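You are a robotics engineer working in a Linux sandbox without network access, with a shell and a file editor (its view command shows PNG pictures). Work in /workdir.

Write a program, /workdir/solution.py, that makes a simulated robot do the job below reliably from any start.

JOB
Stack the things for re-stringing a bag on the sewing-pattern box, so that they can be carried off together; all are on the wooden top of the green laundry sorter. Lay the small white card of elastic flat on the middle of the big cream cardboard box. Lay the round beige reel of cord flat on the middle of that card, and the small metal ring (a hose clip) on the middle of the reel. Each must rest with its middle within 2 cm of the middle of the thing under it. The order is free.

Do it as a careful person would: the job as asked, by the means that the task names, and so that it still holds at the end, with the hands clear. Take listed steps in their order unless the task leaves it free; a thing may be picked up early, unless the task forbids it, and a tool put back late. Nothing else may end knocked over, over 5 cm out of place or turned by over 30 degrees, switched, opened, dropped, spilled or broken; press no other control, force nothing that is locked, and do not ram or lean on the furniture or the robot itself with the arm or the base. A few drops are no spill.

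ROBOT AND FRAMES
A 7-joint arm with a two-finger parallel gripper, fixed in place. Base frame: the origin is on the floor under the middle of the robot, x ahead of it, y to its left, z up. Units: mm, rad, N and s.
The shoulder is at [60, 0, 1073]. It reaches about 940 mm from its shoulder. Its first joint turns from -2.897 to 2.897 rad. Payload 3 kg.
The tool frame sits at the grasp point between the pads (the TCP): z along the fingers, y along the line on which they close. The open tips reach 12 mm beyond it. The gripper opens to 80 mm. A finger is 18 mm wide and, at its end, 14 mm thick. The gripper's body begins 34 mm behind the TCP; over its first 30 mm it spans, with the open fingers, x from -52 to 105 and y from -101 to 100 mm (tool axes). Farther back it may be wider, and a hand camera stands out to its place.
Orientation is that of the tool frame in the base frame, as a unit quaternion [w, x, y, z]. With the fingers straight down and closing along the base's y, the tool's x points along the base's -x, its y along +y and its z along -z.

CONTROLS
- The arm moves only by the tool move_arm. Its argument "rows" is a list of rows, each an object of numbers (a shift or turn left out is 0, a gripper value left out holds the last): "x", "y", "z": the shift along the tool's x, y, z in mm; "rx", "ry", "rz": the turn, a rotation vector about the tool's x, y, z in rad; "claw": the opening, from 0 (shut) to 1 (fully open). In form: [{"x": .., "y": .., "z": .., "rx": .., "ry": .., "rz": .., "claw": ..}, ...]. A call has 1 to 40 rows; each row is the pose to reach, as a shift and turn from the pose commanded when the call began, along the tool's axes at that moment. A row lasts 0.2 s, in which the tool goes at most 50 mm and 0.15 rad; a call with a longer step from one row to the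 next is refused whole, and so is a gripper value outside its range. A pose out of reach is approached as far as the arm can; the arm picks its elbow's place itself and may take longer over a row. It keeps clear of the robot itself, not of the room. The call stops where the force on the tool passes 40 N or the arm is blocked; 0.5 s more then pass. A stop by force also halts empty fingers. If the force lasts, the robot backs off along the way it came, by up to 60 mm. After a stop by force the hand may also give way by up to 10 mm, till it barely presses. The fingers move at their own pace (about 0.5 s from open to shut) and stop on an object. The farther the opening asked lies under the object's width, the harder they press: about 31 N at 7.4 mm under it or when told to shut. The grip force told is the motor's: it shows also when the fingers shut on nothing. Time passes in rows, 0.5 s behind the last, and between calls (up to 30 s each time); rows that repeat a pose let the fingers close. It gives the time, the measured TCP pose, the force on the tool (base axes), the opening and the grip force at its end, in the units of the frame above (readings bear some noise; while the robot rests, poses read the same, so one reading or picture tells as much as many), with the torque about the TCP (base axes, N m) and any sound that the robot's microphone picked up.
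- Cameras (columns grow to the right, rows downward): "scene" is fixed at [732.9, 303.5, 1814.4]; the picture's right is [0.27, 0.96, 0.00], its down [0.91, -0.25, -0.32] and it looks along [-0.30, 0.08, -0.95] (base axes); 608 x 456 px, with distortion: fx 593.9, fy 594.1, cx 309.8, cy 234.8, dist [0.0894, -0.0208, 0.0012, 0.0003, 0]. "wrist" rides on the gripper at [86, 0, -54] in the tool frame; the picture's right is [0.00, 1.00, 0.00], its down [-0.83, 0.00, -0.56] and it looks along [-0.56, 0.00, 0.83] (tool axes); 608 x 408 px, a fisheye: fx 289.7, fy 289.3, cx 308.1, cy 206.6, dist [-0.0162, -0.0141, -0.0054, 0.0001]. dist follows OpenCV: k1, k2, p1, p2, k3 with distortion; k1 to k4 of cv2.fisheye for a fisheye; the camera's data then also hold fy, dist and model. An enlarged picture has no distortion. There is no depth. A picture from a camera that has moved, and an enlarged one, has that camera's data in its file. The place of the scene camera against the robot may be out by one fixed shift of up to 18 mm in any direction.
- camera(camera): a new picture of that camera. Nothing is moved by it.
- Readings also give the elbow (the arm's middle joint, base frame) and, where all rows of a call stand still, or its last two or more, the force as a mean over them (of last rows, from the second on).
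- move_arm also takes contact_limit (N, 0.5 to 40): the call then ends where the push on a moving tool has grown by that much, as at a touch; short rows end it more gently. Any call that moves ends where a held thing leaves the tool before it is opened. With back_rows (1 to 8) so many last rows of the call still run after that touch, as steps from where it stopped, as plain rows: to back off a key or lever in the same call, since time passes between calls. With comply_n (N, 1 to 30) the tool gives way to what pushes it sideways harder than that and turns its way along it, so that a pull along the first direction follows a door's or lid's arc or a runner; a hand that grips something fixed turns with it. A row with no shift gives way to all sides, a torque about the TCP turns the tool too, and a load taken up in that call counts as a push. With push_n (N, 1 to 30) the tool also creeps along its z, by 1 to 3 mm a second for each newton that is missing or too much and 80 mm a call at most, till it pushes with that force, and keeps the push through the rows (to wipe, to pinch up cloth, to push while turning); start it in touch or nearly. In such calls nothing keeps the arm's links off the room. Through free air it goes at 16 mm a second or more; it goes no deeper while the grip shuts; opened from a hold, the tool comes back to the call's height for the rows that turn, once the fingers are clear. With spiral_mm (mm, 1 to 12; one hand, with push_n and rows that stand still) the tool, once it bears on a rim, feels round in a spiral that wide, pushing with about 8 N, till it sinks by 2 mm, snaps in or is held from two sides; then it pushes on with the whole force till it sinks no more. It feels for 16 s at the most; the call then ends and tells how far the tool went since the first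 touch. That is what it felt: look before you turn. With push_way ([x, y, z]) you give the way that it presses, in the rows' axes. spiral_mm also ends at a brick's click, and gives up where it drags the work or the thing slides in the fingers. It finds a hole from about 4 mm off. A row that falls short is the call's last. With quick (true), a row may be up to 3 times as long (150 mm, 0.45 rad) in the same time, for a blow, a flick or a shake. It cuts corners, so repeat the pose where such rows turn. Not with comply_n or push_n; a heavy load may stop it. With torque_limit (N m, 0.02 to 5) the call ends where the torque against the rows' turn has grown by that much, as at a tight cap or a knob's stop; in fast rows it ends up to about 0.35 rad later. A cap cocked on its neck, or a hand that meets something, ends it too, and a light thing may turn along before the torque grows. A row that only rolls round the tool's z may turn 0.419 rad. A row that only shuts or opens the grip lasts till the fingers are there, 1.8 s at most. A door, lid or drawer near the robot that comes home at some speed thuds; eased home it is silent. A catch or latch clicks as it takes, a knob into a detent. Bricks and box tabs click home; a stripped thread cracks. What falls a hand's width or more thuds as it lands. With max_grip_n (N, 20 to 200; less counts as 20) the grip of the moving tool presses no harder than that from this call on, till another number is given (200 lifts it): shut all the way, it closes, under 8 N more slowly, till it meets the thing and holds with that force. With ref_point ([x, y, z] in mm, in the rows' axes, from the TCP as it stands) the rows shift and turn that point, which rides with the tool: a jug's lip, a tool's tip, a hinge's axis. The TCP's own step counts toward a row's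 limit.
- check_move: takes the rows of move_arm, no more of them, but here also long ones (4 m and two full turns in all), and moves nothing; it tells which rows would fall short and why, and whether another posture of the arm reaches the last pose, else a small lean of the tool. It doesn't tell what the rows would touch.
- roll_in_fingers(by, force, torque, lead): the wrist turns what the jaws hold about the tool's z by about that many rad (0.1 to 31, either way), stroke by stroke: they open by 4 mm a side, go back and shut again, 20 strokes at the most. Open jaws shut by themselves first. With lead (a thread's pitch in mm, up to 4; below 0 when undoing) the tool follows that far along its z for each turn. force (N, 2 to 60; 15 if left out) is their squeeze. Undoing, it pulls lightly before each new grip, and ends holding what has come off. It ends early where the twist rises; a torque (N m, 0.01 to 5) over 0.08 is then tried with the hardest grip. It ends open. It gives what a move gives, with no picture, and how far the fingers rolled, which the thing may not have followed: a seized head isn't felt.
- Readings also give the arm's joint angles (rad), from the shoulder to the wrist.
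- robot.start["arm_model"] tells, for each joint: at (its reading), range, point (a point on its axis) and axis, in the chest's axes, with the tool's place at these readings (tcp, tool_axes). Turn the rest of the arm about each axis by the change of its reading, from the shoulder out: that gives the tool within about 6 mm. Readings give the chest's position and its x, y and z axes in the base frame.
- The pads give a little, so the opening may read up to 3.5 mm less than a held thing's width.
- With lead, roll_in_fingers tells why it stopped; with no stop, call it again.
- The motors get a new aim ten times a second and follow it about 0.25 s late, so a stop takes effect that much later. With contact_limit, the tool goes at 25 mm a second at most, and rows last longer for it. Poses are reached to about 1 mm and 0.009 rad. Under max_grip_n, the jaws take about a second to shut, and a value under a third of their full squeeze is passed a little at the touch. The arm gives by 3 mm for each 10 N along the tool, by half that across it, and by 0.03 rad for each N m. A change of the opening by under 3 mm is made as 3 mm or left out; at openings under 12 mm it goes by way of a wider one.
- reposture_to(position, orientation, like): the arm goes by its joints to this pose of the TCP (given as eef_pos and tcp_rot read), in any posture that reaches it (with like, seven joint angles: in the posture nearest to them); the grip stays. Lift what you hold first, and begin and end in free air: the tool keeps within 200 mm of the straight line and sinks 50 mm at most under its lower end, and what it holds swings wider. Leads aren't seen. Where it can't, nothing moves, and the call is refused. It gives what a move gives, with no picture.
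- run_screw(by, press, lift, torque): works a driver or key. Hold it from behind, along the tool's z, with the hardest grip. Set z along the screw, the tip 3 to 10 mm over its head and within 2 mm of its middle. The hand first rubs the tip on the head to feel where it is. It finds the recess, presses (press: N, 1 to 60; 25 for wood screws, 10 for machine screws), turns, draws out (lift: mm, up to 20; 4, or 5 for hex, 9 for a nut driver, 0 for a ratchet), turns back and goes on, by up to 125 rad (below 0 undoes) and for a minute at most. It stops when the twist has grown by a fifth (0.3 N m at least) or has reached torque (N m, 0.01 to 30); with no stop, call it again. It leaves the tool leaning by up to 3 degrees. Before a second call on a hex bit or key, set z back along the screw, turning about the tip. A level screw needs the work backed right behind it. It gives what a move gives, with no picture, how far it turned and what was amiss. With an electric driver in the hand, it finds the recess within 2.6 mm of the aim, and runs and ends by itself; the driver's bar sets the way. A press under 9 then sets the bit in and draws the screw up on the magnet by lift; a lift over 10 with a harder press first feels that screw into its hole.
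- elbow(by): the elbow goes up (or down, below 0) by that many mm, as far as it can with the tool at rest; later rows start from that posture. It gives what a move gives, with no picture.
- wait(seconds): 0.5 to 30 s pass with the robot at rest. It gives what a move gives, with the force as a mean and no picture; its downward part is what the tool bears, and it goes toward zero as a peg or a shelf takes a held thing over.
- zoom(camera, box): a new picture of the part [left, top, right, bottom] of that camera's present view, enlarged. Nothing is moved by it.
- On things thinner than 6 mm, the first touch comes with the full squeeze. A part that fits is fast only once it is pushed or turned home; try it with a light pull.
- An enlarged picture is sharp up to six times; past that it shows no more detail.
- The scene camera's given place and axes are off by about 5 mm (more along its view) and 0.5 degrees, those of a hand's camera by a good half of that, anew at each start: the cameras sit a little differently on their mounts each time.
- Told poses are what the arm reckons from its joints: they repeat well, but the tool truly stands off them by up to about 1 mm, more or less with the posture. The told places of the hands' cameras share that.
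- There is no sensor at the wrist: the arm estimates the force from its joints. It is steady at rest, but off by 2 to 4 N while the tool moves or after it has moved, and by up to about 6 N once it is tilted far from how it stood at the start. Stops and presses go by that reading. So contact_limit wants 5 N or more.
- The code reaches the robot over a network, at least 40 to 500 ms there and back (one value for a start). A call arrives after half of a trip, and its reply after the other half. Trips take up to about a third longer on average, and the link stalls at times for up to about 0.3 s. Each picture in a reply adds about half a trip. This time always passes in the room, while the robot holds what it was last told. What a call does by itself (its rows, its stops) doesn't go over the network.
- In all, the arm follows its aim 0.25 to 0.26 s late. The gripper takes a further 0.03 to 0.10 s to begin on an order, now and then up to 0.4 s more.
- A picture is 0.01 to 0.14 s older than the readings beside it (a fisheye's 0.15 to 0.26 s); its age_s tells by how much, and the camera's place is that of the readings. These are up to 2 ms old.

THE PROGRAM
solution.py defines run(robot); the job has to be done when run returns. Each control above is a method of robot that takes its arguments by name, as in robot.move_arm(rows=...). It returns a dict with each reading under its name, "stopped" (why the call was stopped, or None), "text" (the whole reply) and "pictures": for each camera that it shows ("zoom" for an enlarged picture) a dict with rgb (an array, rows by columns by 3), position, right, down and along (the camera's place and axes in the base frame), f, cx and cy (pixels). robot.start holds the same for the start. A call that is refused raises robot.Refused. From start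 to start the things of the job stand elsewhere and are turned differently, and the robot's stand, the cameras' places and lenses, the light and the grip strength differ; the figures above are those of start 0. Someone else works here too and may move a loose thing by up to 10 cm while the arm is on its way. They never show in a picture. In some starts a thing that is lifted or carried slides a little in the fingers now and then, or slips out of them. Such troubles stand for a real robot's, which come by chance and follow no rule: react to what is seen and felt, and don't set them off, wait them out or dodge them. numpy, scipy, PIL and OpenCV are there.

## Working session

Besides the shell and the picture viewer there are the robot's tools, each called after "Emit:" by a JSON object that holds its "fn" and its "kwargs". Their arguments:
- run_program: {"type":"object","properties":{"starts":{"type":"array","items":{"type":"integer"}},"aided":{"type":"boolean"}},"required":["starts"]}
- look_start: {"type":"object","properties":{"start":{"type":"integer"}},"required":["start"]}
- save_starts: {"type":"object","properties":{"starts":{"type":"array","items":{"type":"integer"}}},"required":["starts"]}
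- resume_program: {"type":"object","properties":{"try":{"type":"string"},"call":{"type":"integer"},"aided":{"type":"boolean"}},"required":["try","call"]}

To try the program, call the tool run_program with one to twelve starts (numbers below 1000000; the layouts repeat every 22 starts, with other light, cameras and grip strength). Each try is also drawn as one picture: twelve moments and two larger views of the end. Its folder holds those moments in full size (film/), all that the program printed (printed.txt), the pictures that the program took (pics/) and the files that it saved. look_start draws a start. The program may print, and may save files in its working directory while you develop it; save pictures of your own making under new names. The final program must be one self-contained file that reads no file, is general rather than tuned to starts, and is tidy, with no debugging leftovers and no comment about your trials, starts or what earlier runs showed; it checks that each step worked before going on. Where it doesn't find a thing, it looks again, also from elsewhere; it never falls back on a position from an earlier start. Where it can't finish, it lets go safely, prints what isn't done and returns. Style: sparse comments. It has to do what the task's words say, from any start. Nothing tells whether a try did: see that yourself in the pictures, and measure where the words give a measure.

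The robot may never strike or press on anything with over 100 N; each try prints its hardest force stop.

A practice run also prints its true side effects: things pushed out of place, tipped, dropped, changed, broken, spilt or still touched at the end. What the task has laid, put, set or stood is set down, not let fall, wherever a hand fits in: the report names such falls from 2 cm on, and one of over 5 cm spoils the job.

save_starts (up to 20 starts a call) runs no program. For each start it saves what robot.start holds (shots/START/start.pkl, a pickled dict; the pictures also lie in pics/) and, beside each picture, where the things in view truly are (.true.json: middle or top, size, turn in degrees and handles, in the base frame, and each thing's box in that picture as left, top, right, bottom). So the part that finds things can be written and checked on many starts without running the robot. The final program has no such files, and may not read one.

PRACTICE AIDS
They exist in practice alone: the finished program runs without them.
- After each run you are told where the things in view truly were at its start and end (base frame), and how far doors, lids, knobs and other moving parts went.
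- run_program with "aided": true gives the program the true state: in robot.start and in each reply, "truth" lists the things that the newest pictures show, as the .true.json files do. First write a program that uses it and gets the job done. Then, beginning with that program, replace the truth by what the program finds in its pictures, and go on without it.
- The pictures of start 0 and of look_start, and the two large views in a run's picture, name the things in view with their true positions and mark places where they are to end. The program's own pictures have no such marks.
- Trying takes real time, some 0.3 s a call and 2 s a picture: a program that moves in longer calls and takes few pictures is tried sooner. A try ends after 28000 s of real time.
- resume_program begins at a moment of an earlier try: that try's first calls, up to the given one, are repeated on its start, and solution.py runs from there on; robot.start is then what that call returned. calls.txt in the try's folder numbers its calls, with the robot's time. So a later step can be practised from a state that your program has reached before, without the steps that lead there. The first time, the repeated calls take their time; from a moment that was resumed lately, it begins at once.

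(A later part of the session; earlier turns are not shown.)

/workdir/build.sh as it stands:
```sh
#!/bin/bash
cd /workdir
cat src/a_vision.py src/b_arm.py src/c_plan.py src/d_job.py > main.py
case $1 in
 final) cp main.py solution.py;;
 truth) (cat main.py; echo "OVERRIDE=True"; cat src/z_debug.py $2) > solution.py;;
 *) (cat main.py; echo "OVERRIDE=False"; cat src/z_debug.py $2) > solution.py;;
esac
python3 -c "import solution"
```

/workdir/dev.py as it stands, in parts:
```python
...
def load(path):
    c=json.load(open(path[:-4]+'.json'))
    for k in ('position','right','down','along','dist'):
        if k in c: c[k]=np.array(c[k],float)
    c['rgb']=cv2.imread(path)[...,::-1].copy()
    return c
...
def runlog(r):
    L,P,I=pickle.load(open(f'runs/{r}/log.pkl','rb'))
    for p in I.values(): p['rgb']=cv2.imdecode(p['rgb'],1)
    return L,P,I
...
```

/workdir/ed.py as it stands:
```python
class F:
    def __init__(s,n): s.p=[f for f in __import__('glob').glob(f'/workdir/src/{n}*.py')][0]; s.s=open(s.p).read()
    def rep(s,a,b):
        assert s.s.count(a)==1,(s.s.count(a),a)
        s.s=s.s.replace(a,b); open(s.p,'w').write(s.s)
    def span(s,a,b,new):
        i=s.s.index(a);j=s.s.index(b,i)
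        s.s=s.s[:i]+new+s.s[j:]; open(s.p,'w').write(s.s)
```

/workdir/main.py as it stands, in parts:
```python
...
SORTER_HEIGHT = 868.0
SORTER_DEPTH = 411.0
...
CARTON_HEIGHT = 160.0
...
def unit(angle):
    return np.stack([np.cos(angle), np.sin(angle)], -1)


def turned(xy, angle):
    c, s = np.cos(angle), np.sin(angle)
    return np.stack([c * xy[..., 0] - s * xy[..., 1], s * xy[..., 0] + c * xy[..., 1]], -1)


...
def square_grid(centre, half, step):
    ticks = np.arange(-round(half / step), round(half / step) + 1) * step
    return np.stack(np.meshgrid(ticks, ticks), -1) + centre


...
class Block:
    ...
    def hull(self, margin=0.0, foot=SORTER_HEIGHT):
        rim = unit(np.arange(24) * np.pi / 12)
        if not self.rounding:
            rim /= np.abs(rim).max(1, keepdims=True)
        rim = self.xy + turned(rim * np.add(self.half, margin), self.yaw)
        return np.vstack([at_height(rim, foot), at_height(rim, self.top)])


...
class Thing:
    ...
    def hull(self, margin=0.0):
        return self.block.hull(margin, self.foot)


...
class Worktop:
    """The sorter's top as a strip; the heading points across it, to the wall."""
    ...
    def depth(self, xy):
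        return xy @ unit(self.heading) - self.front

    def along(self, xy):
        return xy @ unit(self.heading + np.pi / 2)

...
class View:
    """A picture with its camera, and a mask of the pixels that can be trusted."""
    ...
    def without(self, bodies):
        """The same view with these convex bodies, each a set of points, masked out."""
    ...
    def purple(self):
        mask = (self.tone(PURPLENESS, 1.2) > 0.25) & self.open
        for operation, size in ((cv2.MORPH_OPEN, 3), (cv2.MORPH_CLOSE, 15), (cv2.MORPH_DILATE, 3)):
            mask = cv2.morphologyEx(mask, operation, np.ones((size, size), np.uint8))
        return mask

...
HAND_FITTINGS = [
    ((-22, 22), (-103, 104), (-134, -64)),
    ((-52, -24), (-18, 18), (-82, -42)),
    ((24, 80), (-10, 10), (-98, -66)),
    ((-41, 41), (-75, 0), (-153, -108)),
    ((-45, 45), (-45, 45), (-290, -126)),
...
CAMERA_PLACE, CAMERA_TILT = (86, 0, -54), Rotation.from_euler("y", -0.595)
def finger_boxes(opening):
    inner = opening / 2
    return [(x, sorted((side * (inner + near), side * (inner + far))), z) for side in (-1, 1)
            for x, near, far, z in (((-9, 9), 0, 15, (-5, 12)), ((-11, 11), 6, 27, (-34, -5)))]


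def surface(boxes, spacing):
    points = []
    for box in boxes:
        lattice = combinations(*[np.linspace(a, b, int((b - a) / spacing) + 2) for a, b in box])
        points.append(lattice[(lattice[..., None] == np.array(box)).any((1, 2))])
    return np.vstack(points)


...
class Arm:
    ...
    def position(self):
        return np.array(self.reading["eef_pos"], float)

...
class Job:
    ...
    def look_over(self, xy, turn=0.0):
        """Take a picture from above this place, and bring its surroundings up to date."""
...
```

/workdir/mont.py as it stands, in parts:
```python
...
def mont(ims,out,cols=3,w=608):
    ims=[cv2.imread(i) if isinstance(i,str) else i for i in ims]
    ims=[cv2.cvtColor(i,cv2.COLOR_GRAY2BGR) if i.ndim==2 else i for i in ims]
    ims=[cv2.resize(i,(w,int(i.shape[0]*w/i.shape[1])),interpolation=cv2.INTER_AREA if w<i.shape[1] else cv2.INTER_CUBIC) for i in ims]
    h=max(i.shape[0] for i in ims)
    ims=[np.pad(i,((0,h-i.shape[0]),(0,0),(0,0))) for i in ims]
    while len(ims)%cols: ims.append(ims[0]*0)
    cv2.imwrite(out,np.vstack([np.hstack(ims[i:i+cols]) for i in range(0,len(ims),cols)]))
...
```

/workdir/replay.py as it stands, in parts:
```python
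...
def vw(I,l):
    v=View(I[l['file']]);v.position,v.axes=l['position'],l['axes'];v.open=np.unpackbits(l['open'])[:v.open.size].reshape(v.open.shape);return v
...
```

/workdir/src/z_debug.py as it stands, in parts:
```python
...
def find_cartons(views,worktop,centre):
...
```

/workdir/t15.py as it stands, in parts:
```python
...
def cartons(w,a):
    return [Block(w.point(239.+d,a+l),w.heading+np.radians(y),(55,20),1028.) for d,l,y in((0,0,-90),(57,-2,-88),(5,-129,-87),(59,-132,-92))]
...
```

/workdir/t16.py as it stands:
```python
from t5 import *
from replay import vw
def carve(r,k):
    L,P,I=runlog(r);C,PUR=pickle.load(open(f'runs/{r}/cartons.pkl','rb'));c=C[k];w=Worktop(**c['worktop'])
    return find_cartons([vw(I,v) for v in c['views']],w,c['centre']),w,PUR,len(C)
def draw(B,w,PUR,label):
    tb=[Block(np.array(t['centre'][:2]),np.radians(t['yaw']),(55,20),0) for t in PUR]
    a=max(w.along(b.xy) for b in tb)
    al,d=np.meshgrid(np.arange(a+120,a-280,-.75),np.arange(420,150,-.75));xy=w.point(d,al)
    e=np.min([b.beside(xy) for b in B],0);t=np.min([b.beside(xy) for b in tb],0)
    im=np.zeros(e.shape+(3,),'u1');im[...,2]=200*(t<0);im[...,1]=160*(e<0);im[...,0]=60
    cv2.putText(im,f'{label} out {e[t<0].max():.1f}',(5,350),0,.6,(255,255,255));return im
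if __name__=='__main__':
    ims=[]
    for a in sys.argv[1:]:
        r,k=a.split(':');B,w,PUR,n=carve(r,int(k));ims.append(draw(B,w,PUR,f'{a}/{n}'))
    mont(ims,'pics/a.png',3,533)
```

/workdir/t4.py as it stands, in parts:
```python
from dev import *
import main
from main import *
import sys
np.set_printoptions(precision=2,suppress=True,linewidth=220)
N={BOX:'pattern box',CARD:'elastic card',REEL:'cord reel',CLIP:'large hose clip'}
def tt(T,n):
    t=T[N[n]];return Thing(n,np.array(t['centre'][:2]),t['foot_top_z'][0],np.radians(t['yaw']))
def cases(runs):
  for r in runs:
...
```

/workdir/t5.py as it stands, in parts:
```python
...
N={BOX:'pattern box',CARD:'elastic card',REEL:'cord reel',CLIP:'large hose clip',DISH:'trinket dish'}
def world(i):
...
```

View /workdir/pics/a.png

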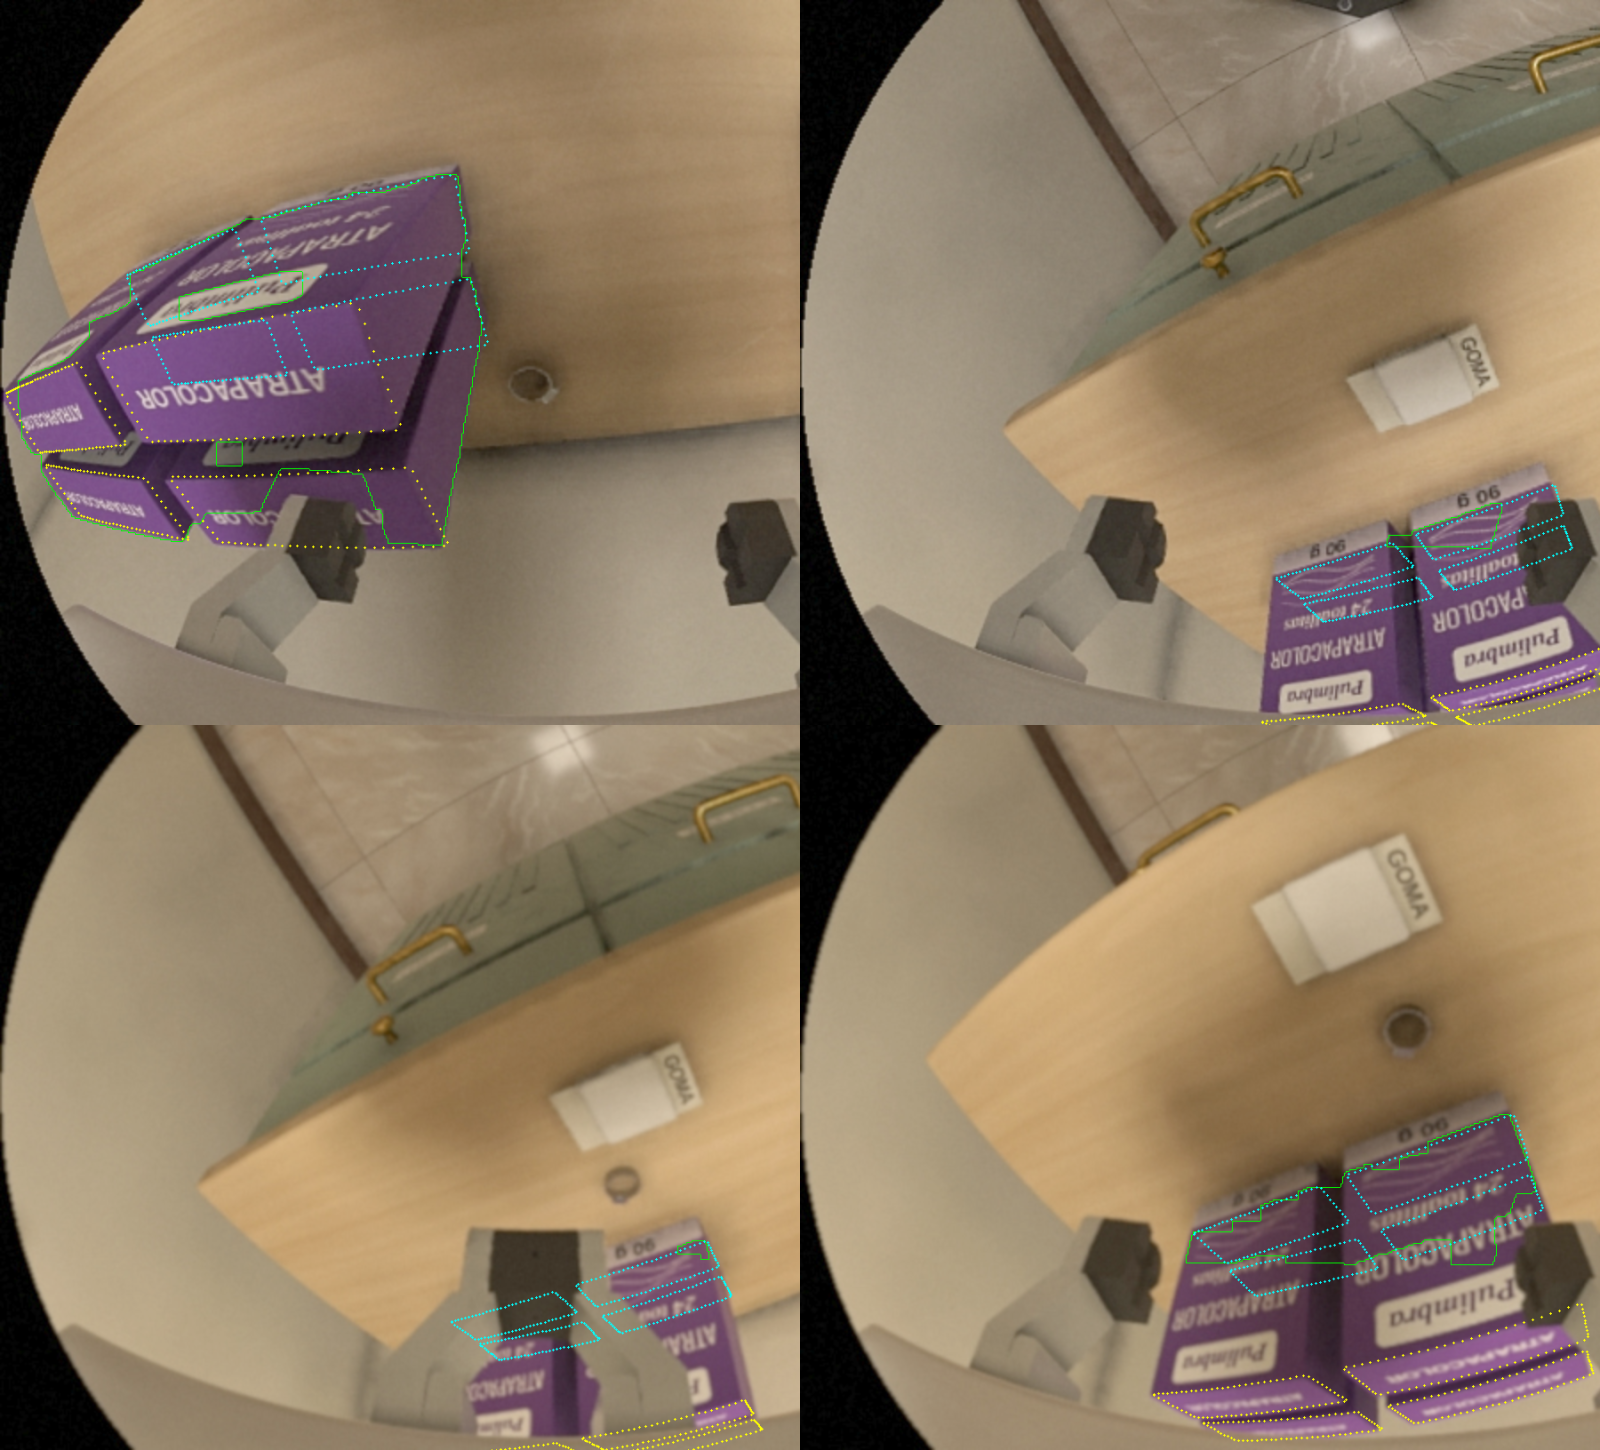

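```bash
cd /workdir && python3 - <<'E'
from ed import F
f=F('a_')
f.span('''@dataclass
class Heap(Block):''','''@dataclass
class Thing:''','''@dataclass
class Heap(Block):
    """A block cut down to a convex plan, given by how far that reaches in each of some directions."""
    ways: np.ndarray = None
    reaches: np.ndarray = None

    def beside(self, xy):
        return np.maximum.reduce([xy @ way - reach for way, reach in zip(self.ways, self.reaches)])


''')
f.span('''    blocks = []
''','''    return blocks
''','''    ways = unit(worktop.heading + np.arange(16) * np.pi / 8)
    blocks = []
    for group in range(1, count + 1):
        cells = grid[taken & (groups == group)].astype(np.float32)
        if len(cells) > 60:
            middle, size, degrees = cv2.minAreaRect(cells)
            blocks.append(Heap(np.array(middle), np.radians(degrees), np.array(size) / 2 + 2,
                               SORTER_HEIGHT + CARTON_HEIGHT, ways=ways, reaches=(cells @ ways.T).max(0) + 2))
''')
f.rep('''    step, margin = 3.0, 3.0
    grid = square_grid(centre, 750, step)
''','''    grid = square_grid(centre, 750, 3.0)
''')
f=F('b_')
f.span('HAND_BODY = [','CAMERA_BODY =','''PALM = [((-22, 22), (y, y + 26), (-64, -33)) for y in np.linspace(-103, 77, 8)]
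HAND_BODY = [
    ((-22, 22), (-103, 104), (-134, -33)),
    ((-31, 31), (-86, 86), (-126, -64)),
    ((-52, -24), (-18, 18), (-82, -42)),
    ((24, 80), (-10, 10), (-98, -66)),
    ((-41, 41), (-75, 0), (-153, -108)),
    ((-45, 45), (-45, 45), (-290, -126)),
]
''')
f.rep('''np.vstack([surface(HAND_BODY + HAND_FITTINGS, 12),
                         CAMERA_TILT''','''np.vstack([surface(HAND_BODY, 12), CAMERA_TILT''')
f=F('d_');f.rep('+ HAND_BODY]','+ PALM]')
E
./build.sh dev; python3 - <<'E'
import re
s=open('/workdir/t16.py').read()
s=s.replace("    return find_cartons([vw(I,v) for v in c['views']]","    return find_cartons([remask(vw(I,v),[p for p in P if p['file']==v['file']][0]) for v in c['views']]")
s=s.replace("def carve","""import main
if os.environ.get('BAND'): main.CARTON_BAND=float(os.environ['BAND'])
def remask(v,p):
    r=p['reading'];tool=Rotation.from_quat(np.roll(r['tcp_rot'],-1));v.open=View(v.lens).open
    parts=[surface([[(a-3,b+3) for a,b in box]],20) for box in finger_boxes(r['opening'])+PALM]
    T=p['truth'];th=[Thing(n,np.array(T[m]['centre'][:2]),T[m]['foot_top_z'][0],np.radians(T[m]['yaw'])) for n,m in N.items() if m in T]
    return v.without([tool.apply(q)+r['eef_pos'] for q in parts]+[t.hull(5) for t in th])
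def carve""")
open('/workdir/t16.py','w').write(s)
E
BAND=33 python3 t16.py 032_start18:3 032_start18:8 032_start18:11 032_start40:3 032_start40:8 032_start40:11 032_start4:3 032_start4:6 032_start4:-2; cp pics/a.png pics/b.png; python3 - <<'E'
from t16 import *
ims=[]
for r,k in(('032_start40',7),('032_start4',6),('032_start4',2),('032_start18',-1)):
    L,P,I=runlog(r);C,PUR=pickle.load(open(f'runs/{r}/cartons.pkl','rb'));d=C[k]['views'][-1];v=remask(vw(I,d),[p for p in P if p['file']==d['file']][0])
    im=v.rgb[...,::-1].astype('u1').copy();cv2.drawContours(im,cv2.findContours(v.open,cv2.RETR_LIST,cv2.CHAIN_APPROX_NONE)[0],-1,(0,255,0),1);ims.append(im)
mont(ims,'pics/a.png',2,608)
E
```

```text
(no output)
```

View /workdir/pics/b.png

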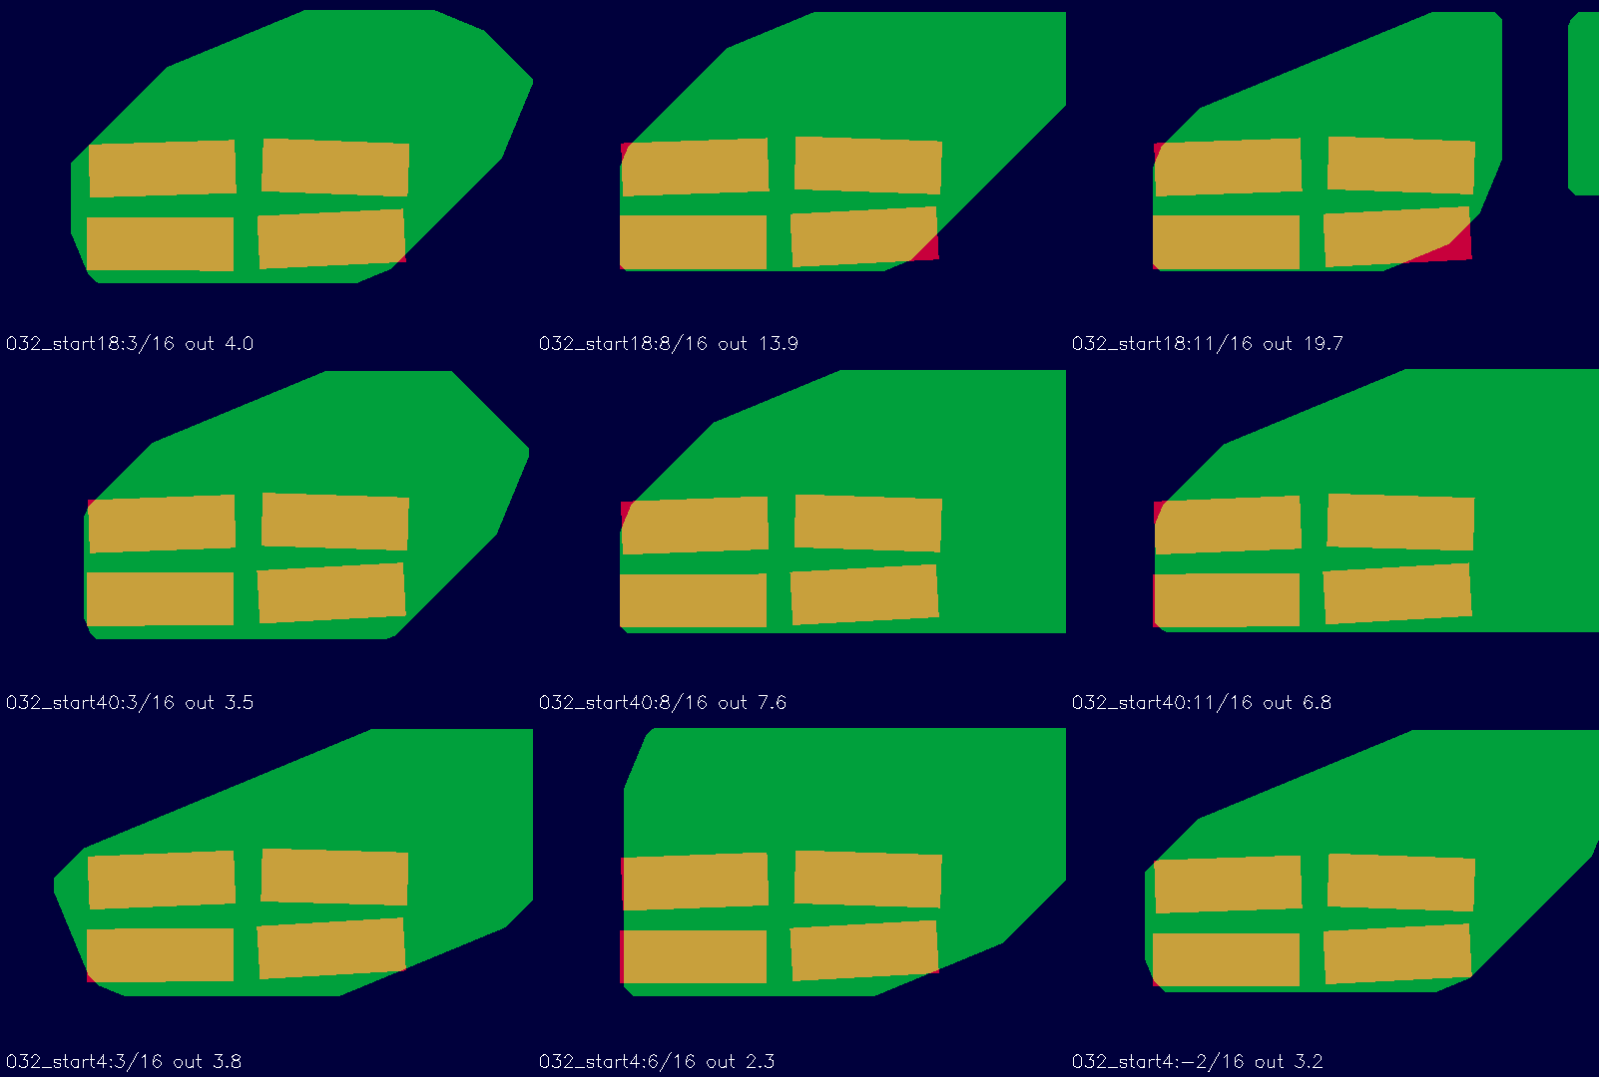

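View /workdir/pics/a.png

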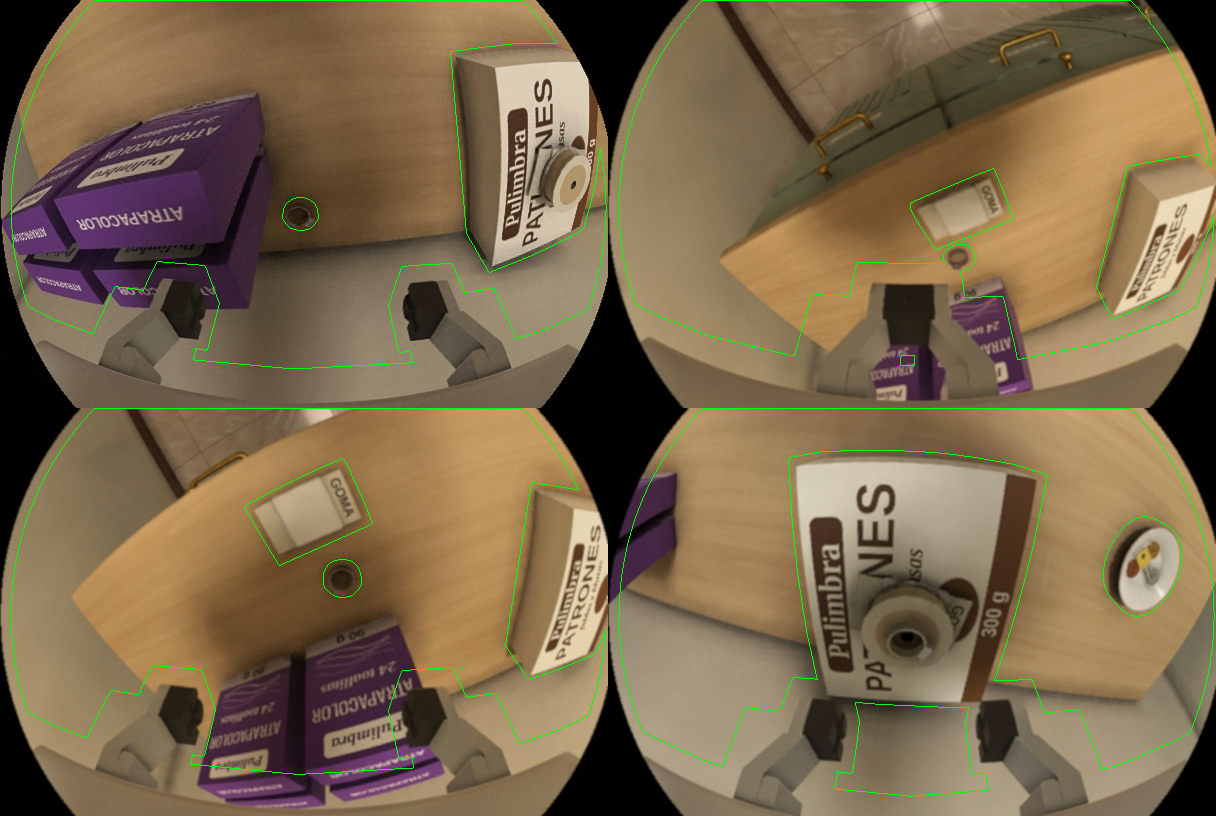

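```bash
cd /workdir && python3 - <<'E'
from ed import F
f=F('a_')
f.rep('''    grid = square_grid(centre, 750, 3.0)
''','''    grid = centre + turned(square_grid(0, 750, 3.0), worktop.heading)
''')
f.rep('CARTON_BAND = 26.0','CARTON_BAND = 32.0')
f.rep('reaches=(cells @ ways.T).max(0) + 2))','reaches=(cells @ ways.T).max(0) + 3))')
f=F('d_')
f.rep('''        if any(carton.beside(self.things[name].xy) < 150 for carton in self.world.cartons):
            self.look_over(self.things[name].xy - 110 * unit(self.world.worktop.heading))
''','''        self.look_round_cartons(self.things[name].xy)
''')
f.rep('''    def survey(self):
''','''    def look_round_cartons(self, xy):
        """See cartons near this place from further sides, since the room they hide counts as taken."""
        worktop = self.world.worktop
        near = [carton for carton in self.world.cartons if carton.beside(xy) < 150]
        if near and worktop.depth(xy) < SORTER_DEPTH - 90:
            self.look_over(xy - 110 * unit(worktop.heading))
        if near and worktop.depth(xy) > SORTER_DEPTH - 150:
            self.look_over(xy, np.copysign(2.4, worktop.along(near[0].xy - xy)))

    def survey(self):
''')
E
./build.sh dev
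```

```text
(no output)
```

Emit:
{"fn": "run_program", "kwargs": {"starts": [18,40,20,14], "aided": true}}

```text
start 18: the program ran to its end; ended at 172 s after 66 calls; force stops 0; side effects: none; picture: runs/033_start18/film.png
truly, at the start (base frame, mm): elastic card middle [493.0, 199.0, 873.0], turned 45.0 degrees; pattern box middle [378.0, 569.0, 903.0], turned -123.0 degrees; cord reel middle [263.0, 351.0, 878.0], turned 152.0 degrees; large hose clip middle [619.0, 426.0, 872.0], turned 91.0 degrees; coin middle [106.0, 667.0, 877.0], turned 75.0 degrees; door key middle [123.0, 683.0, 880.0], turned 105.0 degrees; trinket dish middle [123.0, 683.0, 880.0], turned 75.0 degrees; coin middle [145.0, 677.0, 877.0], turned 155.0 degrees; coin middle [112.0, 703.0, 879.0], turned 114.0 degrees
truly, at the end (base frame, mm): elastic card middle [377.0, 569.0, 943.0], turned 45.0 degrees; pattern box middle [378.0, 568.0, 903.0], turned -123.0 degrees; cord reel middle [379.0, 571.0, 958.0], turned 152.0 degrees; large hose clip middle [619.0, 426.0, 872.0], turned 91.0 degrees; colour catcher box middle [588.0, 292.0, 948.0], turned -45.0 degrees
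truly, parts that move: sorter middle drawer slides from 0 (shut) to 257 (open) mm: 0 at the start, 0 to 0 on the way, 0 at the end; sorter left drawer slides from 0 (shut) to 257 (open) mm: 0 at the start, 0 to 0 on the way, 0 at the end; sorter right drawer slides from 0 (shut) to 257 (open) mm: 0 at the start, 0 to 0 on the way, 0 at the end
slide hose clip [618.9 427.8]
Trying again: the hose clip lies in a tight place.
slide hose clip [618.6 427.5]
Not done: the hand cannot get at the hose clip. Not known to be stacked: hose clip.

start 40: the program ran to its end; ended at 172 s after 68 calls; force stops 0; side effects: none; picture: runs/033_start40/film.png
truly, at the start (base frame, mm): elastic card middle [493.0, 199.0, 873.0], turned 45.0 degrees; pattern box middle [378.0, 569.0, 903.0], turned -123.0 degrees; cord reel middle [263.0, 351.0, 878.0], turned 152.0 degrees; large hose clip middle [619.0, 426.0, 872.0], turned 91.0 degrees; colour catcher box middle [588.0, 292.0, 948.0], turned -45.0 degrees; colour catcher box middle [629.0, 331.0, 948.0], turned -43.0 degrees; colour catcher box middle [682.0, 204.0, 948.0], turned -42.0 degrees; colour catcher box middle [722.0, 240.0, 948.0], turned -47.0 degrees
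truly, at the end (base frame, mm): elastic card middle [378.0, 569.0, 943.0], turned 44.0 degrees; pattern box middle [378.0, 569.0, 903.0], turned -123.0 degrees; cord reel middle [377.0, 570.0, 958.0], turned 152.0 degrees; large hose clip middle [619.0, 426.0, 872.0], turned 91.0 degrees; colour catcher box middle [588.0, 292.0, 948.0], turned -45.0 degrees
truly, parts that move: sorter middle drawer slides from 0 (shut) to 257 (open) mm: 0 at the start, 0 to 0 on the way, 0 at the end; sorter left drawer slides from 0 (shut) to 257 (open) mm: 0 at the start, 0 to 0 on the way, 0 at the end; sorter right drawer slides from 0 (shut) to 257 (open) mm: 0 at the start, 0 to 0 on the way, 0 at the end
slide hose clip [620.3 425.1]
Trying again: the hose clip lies in a tight place.
slide hose clip [620.4 425.3]
Not done: the hand cannot get at the hose clip. Not known to be stacked: hose clip.

start 20: the program ran to its end; ended at 182 s after 106 calls; force stops 0; side effects: none; picture: runs/033_start20/film.png
truly, at the start (base frame, mm): elastic card middle [665.0, -282.0, 873.0], turned 0.0 degrees; pattern box middle [734.0, 41.0, 903.0], turned 81.0 degrees; cord reel middle [563.0, 190.0, 878.0], turned 0.0 degrees; large hose clip middle [922.0, -166.0, 872.0], turned -91.0 degrees; colour catcher box middle [772.0, -359.0, 948.0], turned -90.0 degrees
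truly, at the end (base frame, mm): elastic card middle [736.0, 39.0, 943.0], turned 21.0 degrees; pattern box middle [734.0, 41.0, 903.0], turned 81.0 degrees; cord reel middle [736.0, 38.0, 958.0], turned 0.0 degrees; large hose clip middle [735.0, 38.0, 972.0], turned -91.0 degrees; coin middle [664.0, 281.0, 877.0], turned 110.0 degrees; door key middle [653.0, 300.0, 880.0], turned 60.0 degrees; trinket dish middle [653.0, 300.0, 880.0], turned 30.0 degrees; coin middle [630.0, 300.0, 877.0], turned 30.0 degrees; coin middle [659.0, 322.0, 879.0], turned 69.0 degrees; colour catcher box middle [772.0, -359.0, 948.0], turned -90.0 degrees; colour catcher box middle [829.0, -361.0, 948.0], turned -88.0 degrees
truly, parts that move: sorter middle drawer slides from 0 (shut) to 257 (open) mm: 0 at the start, 0 to 0 on the way, 0 at the end; sorter left drawer slides from 0 (shut) to 257 (open) mm: 0 at the start, 0 to 0 on the way, 0 at the end; sorter right drawer slides from 0 (shut) to 257 (open) mm: 0 at the start, 0 to 0 on the way, 0 at the end
moved 14 stic card [717.0, -293.0, 873.0] 1.0 tilt 0
Trying again: the card of elastic does not show where it was.
Trying again: the hose clip does not show where it was.
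Done: the card, the reel and the hose clip are stacked on the box.

start 14: the program ran to its end; ended at 252 s after 122 calls; force stops 0; side effects: none; picture: runs/033_start14/film.png
truly, at the start (base frame, mm): elastic card middle [750.0, 330.0, 873.0], turned 45.0 degrees; pattern box middle [595.0, 517.0, 903.0], turned -44.0 degrees; cord reel middle [437.0, 445.0, 878.0], turned -12.0 degrees; large hose clip middle [671.0, 387.0, 872.0], turned 98.0 degrees; sorter middle drawer middle [548.0, 336.0, 751.0], slid to 0.0 (shut 0.0, open 257.0); colour catcher box middle [800.0, 221.0, 948.0], turned -45.0 degrees
truly, at the end (base frame, mm): elastic card middle [594.0, 519.0, 943.0], turned 96.0 degrees; pattern box middle [595.0, 517.0, 903.0], turned -43.0 degrees; cord reel middle [595.0, 519.0, 958.0], turned -12.0 degrees; large hose clip middle [597.0, 518.0, 972.0], turned -30.0 degrees; coin middle [365.0, 691.0, 877.0], turned 155.0 degrees; sorter middle drawer middle [548.0, 336.0, 751.0], slid to 0.0 (shut 0.0, open 257.0); door key middle [343.0, 697.0, 880.0], turned 105.0 degrees; trinket dish middle [343.0, 697.0, 880.0], turned 75.0 degrees; coin middle [326.0, 680.0, 877.0], turned 75.0 degrees; colour catcher box middle [800.0, 221.0, 948.0], turned -45.0 degrees; colour catcher box middle [842.0, 260.0, 948.0], turned -43.0 degrees; coin middle [331.0, 716.0, 879.0], turned 114.0 degrees; sorter left drawer middle [284.0, 600.0, 751.0], slid to 0.0 (shut 0.0, open 257.0)
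truly, parts that move: sorter middle drawer slides from 0 (shut) to 257 (open) mm: 0 at the start, 0 to 0 on the way, 0 at the end; sorter left drawer slides from 0 (shut) to 257 (open) mm: 0 at the start, 0 to 0 on the way, 0 at the end; sorter right drawer slides from 0 (shut) to 257 (open) mm: 0 at the start, 0 to 0 on the way, 0 at the end
moved 18 stic card [682.0, 290.0, 873.0] 48.0 tilt 0
Trying again: the card of elastic does not show where it was.
Trying again: the hose clip does not show where it was.
Done: the card, the reel and the hose clip are stacked on the box.
```

```bash
cd /workdir && python3 t16.py 033_start18:7 033_start18:8 033_start18:-1 033_start40:8 033_start40:-1 033_start20:-3 033_start20:4 033_start14:4 033_start14:-3; grep -n "hose" runs/033_start14/log.txt runs/033_start20/log.txt | cut -c1-140; grep -A40 "see 0.._zoom hose .*ERR" runs/033_start20/log.txt | grep " mv" | tail -32 | cut -c1-130
```

```text
runs/033_start14/log.txt:5:   see 001_zoom hose [683.5 384. ] foot 868 score 0.36 ERR [12.5 -3. ] dz 0 dyaw 2
runs/033_start14/log.txt:105:   see 070_zoom hose [669.9 387. ] foot 868 score 0.37 ERR [-1.1 -0. ] dz 0 dyaw 2
runs/033_start14/log.txt:114:   see 078_zoom hose [672.3 388.4] foot 868 score 0.36 ERR [1.3 1.4] dz 0 dyaw 2
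runs/033_start14/log.txt:117:   see 082_zoom hose NOT FOUND
runs/033_start14/log.txt:118:   see 083_zoom hose NOT FOUND
runs/033_start14/log.txt:119:Trying again: the hose clip does not show where it was.
runs/033_start14/log.txt:129:   see 090_zoom hose [670. 387.] foot 868 score 0.37 ERR [-1.  0.] dz 0 dyaw 2
runs/033_start14/log.txt:138:   see 098_zoom hose [672.3 388.3] foot 868 score 0.37 ERR [1.3 1.3] dz 0 dyaw 2
runs/033_start14/log.txt:140:   see 101_zoom hose NOT FOUND
runs/033_start14/log.txt:141:   see 102_zoom hose NOT FOUND
runs/033_start14/log.txt:165:   see 122_zoom hose [596.7 518.6] foot 968 score 0.34 ERR [-0.3  0.6] dz 0 dyaw -2
runs/033_start14/log.txt:167:Done: the card, the reel and the hose clip are stacked on the box.
runs/033_start20/log.txt:5:   see 001_zoom hose [ 934.1 -167.9] foot 868 score 0.36 ERR [12.1 -1.9] dz 0 dyaw -1
runs/033_start20/log.txt:95:   see 065_zoom hose [ 919.7 -164.7] foot 868 score 0.34 ERR [-2.3  1.3] dz 0 dyaw -9
runs/033_start20/log.txt:98:   see 069_zoom hose [ 919.3 -165.8] foot 868 score 0.31 ERR [-2.7  0.2] dz 0 dyaw -9
runs/033_start20/log.txt:100:   see 072_zoom hose NOT FOUND
runs/033_start20/log.txt:101:   see 073_zoom hose NOT FOUND
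runs/033_start20/log.txt:102:   see 074_zoom hose NOT FOUND
runs/033_start20/log.txt:103:   see 075_zoom hose NOT FOUND
runs/033_start20/log.txt:104:   see 076_zoom hose NOT FOUND
runs/033_start20/log.txt:105:   see 077_zoom hose NOT FOUND
runs/033_start20/log.txt:106:   see 078_zoom hose NOT FOUND
runs/033_start20/log.txt:107:Trying again: the hose clip does not show where it was.
runs/033_start20/log.txt:116:   see 084_zoom hose [ 919.7 -164.5] foot 868 score 0.33 ERR [-2.3  1.5] dz 0 dyaw -5
runs/033_start20/log.txt:119:   see 088_zoom hose [ 919.4 -165.8] foot 868 score 0.33 ERR [-2.6  0.2] dz 0 dyaw -9
runs/033_start20/log.txt:121:   see 091_zoom hose [ 918.3 -165.8] foot 868 score 0.01 ERR [-3.7  0.2] dz 0 dyaw -21
runs/033_start20/log.txt:140:   see 106_zoom hose [733.1  37.9] foot 968 score 0.36 ERR [-1.9 -0.1] dz 0 dyaw -1
runs/033_start20/log.txt:142:Done: the card, the reel and the hose clip are stacked on the box.
 14 t31.6 mv13 [ 665.5 -268.6  900.1  -90.1   19.9] F [-0.6, 1.3, 1.1] op 75.1 0.0 q7 1.532 1.58 st 555.0  
 16 t33.7 mv5 [ 665.3 -268.6  940.3  -90.1   19.9] F [0.0, 1.8, -0.1] op 75.1 0.1 q7 1.497 1.53 st 556.0  
 17 t36.7 mv11 [ 665.4 -279.  1072.9  -24.6    0.1] F [-0.1, -0.8, 0.3] op 75.1 0.0 q7 0.033 -0.0 st 614.0  
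 19 t39.1 mv3 [ 604.7 -292.3 1073.5  -27.9    0.2] F [0.0, -0.7, -1.4] op 75.1 0.0 q7 0.014 -0.01 st 568.0  
 21 t42.0 mv3 [ 605.  -292.2 1073.3  -27.9    0.1] F [0.0, -0.6, -1.3] op 75.1 0.0 q7 0.014 -0.01 st 569.0  
 22 t45.4 mv11 [ 709.2 -279.4  958.6  -89.4   20.2] F [-0.9, 0.4, 0.4] op 75.1 0.0 q7 1.452 1.48 st 601.0  
 24 t47.8 mv2 [ 711.4 -277.6  958.6  -89.4   20.2] F [-1.4, -0.5, 0.4] op 75.1 0.1 q7 1.452 1.48 st 602.0  
 25 t51.1 mv13 [ 712.2 -277.8  900.4  -88.9   19.9] F [-1.5, 0.4, 1.5] op 75.1 0.0 q7 1.484 1.52 st 599.0  
 27 t53.7 mv7 [ 712.1 -277.6  883.4  -88.9   19.9] F [-1.5, 0.3, 1.1] op 75.1 0.0 q7 1.494 1.53 st 599.0  
 28 t56.0 mv3 [ 712.1 -277.7  883.5  -88.9   20. ] F [-1.4, 0.2, 1.2] op 52.4 18.0 q7 1.494 1.54 st 599.0  
 29 t57.5 mv4 [ 712.2 -277.6  908.6  -88.9   20. ] F [-0.6, 0.4, -0.8] op 52.4 17.8 q7 1.475 1.51 st 599.0  
 30 t62.1 mv19 [726.7  53.2 988.7 -69.7  19.9] F [-0.7, 0.1, 0.8] op 52.4 18.3 q7 1.635 1.61 st 578.0  
 66 t125.9 mv3 [ 795.7 -152.5 1073.4  -10.7    0.3] F [0.0, -0.6, -0.9] op 48.1 0.0 q7 0.024 -0.02 st 694.0  
 67 t130.4 mv18 [ 916.  -165.3  958.7    0.    29.9] F [-0.5, 1.3, 0.4] op 48.1 0.0 q7 -0.195 -0.31 st 694.0  
 70 t134.5 mv13 [ 915.9 -165.8  899.9    0.    30. ] F [-0.5, 2.0, -0.1] op 48.1 0.1 q7 -0.204 -0.33 st 695.0  
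 79 t139.0 mv5 [ 915.8 -165.5  939.7    0.4   30.1] F [0.2, 1.3, -1.6] op 48.1 0.1 q7 -0.204 -0.33 st 694.0  
 80 t141.6 mv9 [ 732.3   42.1 1073.3    3.4    0.2] F [-0.5, -0.9, 0.0] op 48.1 0.0 q7 0.075 0.0 st 620.0  
 82 t145.2 mv6 [ 782.  -150.8 1072.3  -10.9   -0.6] F [-0.4, 0.6, 0.1] op 48.1 0.0 q7 0.03 -0.02 st 684.0  
 85 t148.3 mv3 [ 782.  -150.7 1072.4  -10.8   -0.6] F [-0.3, 0.6, 0.2] op 48.1 0.1 q7 0.03 -0.02 st 684.0  
 86 t153.0 mv19 [ 916.4 -163.9  959.5   -0.1   29.9] F [-1.8, 0.5, 0.6] op 48.1 0.1 q7 -0.19 -0.3 st 695.0  
 89 t157.3 mv14 [ 916.6 -166.3  899.7    0.4   30. ] F [-0.5, 1.9, 0.5] op 48.1 0.0 q7 -0.215 -0.34 st 696.0  
 92 t160.0 mv7 [ 915.8 -165.9  884.6    0.4   30. ] F [0.1, 1.4, 0.4] op 48.1 0.1 q7 -0.216 -0.35 st 696.0  
 93 t161.9 mv3 [ 916.  -166.   885.     0.4   30.5] F [0.1, 0.4, 3.2] op 26.5 23.2 q7 -0.215 -0.36 st 695.0  
 94 t163.4 mv4 [ 915.8 -165.6  908.9    0.5   30. ] F [-0.5, 0.7, -1.0] op 26.5 23.8 q7 -0.213 -0.34 st 694.0  
 95 t167.3 mv16 [ 730.    38.2 1019.9    0.2   30.6] F [-0.7, 0.3, -0.8] op 26.5 23.9 q7 0.22 0.13 st 497.0  
 97 t169.3 mv2 [ 728.3   38.2 1000.8    0.2   30.6] F [0.3, 1.6, 1.1] op 26.5 24.1 q7 0.243 0.14 st 492.0  
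 98 t173.1 mv16 [728.6  37.7 985.    0.2  30.6] F [-1.4, 1.1, 2.6] op 26.5 23.3 q7 0.26 0.14 st 491.0 stopped in row 15: the force
 100 t175.2 mv3 [728.4  37.5 984.4   0.1  30.7] F [0.2, 0.4, 0.5] op 32.6 0.0 q7 0.262 0.14 st 490.0  
 101 t176.3 mv2 [728.6  37.7 987.6   0.1  30.7] F [-0.2, 0.5, -0.7] op 32.6 0.1 q7 0.258 0.14 st 491.0  
 102 t177.8 mv3 [728.6  37.8 987.5   0.2  30.7] F [-0.1, 0.4, -0.7] op 48.4 0.0 q7 0.258 0.14 st 491.0  
 103 t179.3 mv4 [ 728.3   37.8 1021.9    0.1   30.7] F [-0.7, 1.0, -0.6] op 48.4 0.2 q7 0.215 0.13 st 495.0  
 104 t181.3 mv6 [ 732.3   40.2 1073.3    3.8   -0.3] F [-0.9, -0.1, -1.3] op 48.4 0.0 q7 0.047 -0.01 st 622.0  
```

View /workdir/pics/a.png

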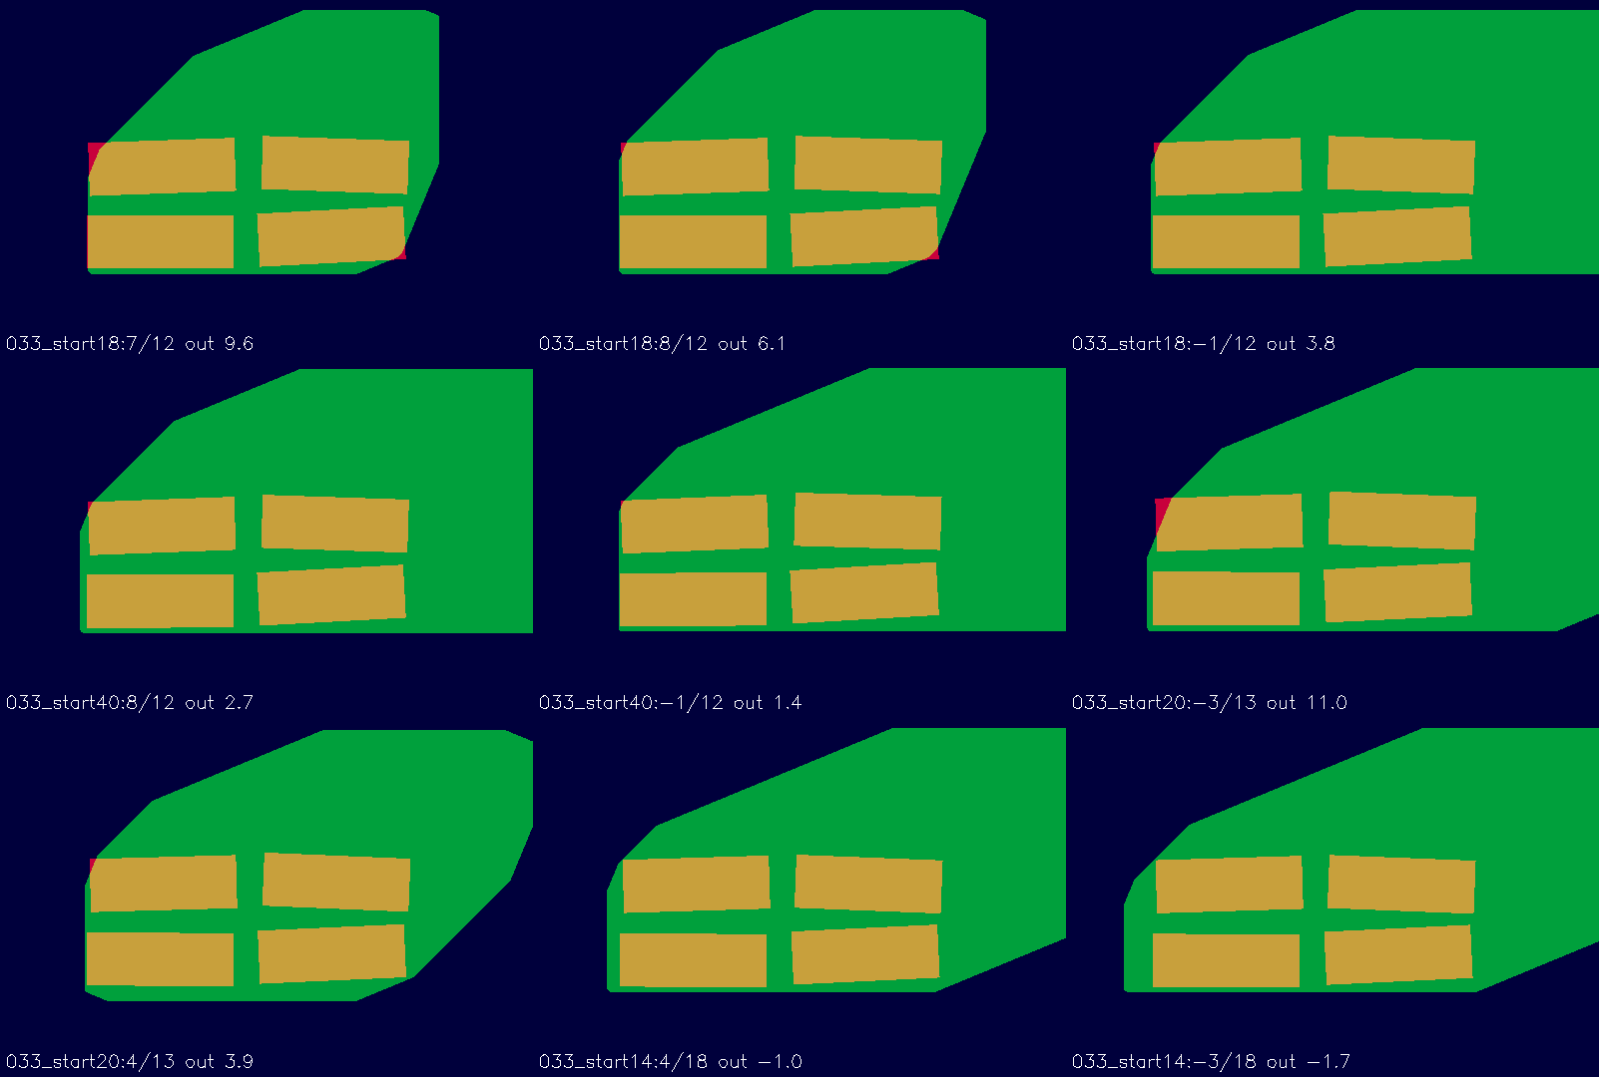

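```bash
cd /workdir && python3 - <<'E'
from t16 import *
ims=[]
for r,k in(('033_start18',8),('033_start40',8),('033_start20',-3),('033_start18',6)):
    L,P,I=runlog(r);C,PUR=pickle.load(open(f'runs/{r}/cartons.pkl','rb'));d=C[k]['views'][-1];v=vw(I,d);w=Worktop(**C[k]['worktop'])
    print(d['file'],w.depth(v.position[:2]),w.along(v.position[:2]))
    im=v.rgb[...,::-1].astype('u1').copy();cv2.drawContours(im,cv2.findContours(v.open,cv2.RETR_LIST,cv2.CHAIN_APPROX_NONE)[0],-1,(0,255,0),1)
    cv2.drawContours(im,cv2.findContours(v.purple(),cv2.RETR_LIST,cv2.CHAIN_APPROX_NONE)[0],-1,(0,255,255),1);ims.append(im)
for r,f in(('033_start14','081_wrist'),('033_start20','071_wrist')):
    ims.append(runlog(r)[2][f]['rgb'][...,::-1].copy())
mont(ims,'pics/a.png',2,700)
E
```

```text
057_wrist -88.0542958742588 -38.68808228264317
059_wrist -84.01137197210124 -36.67580596018576
081_wrist 114.23137608360912 31.853295841001124
052_wrist 179.67602968084202 114.32917593012469
```

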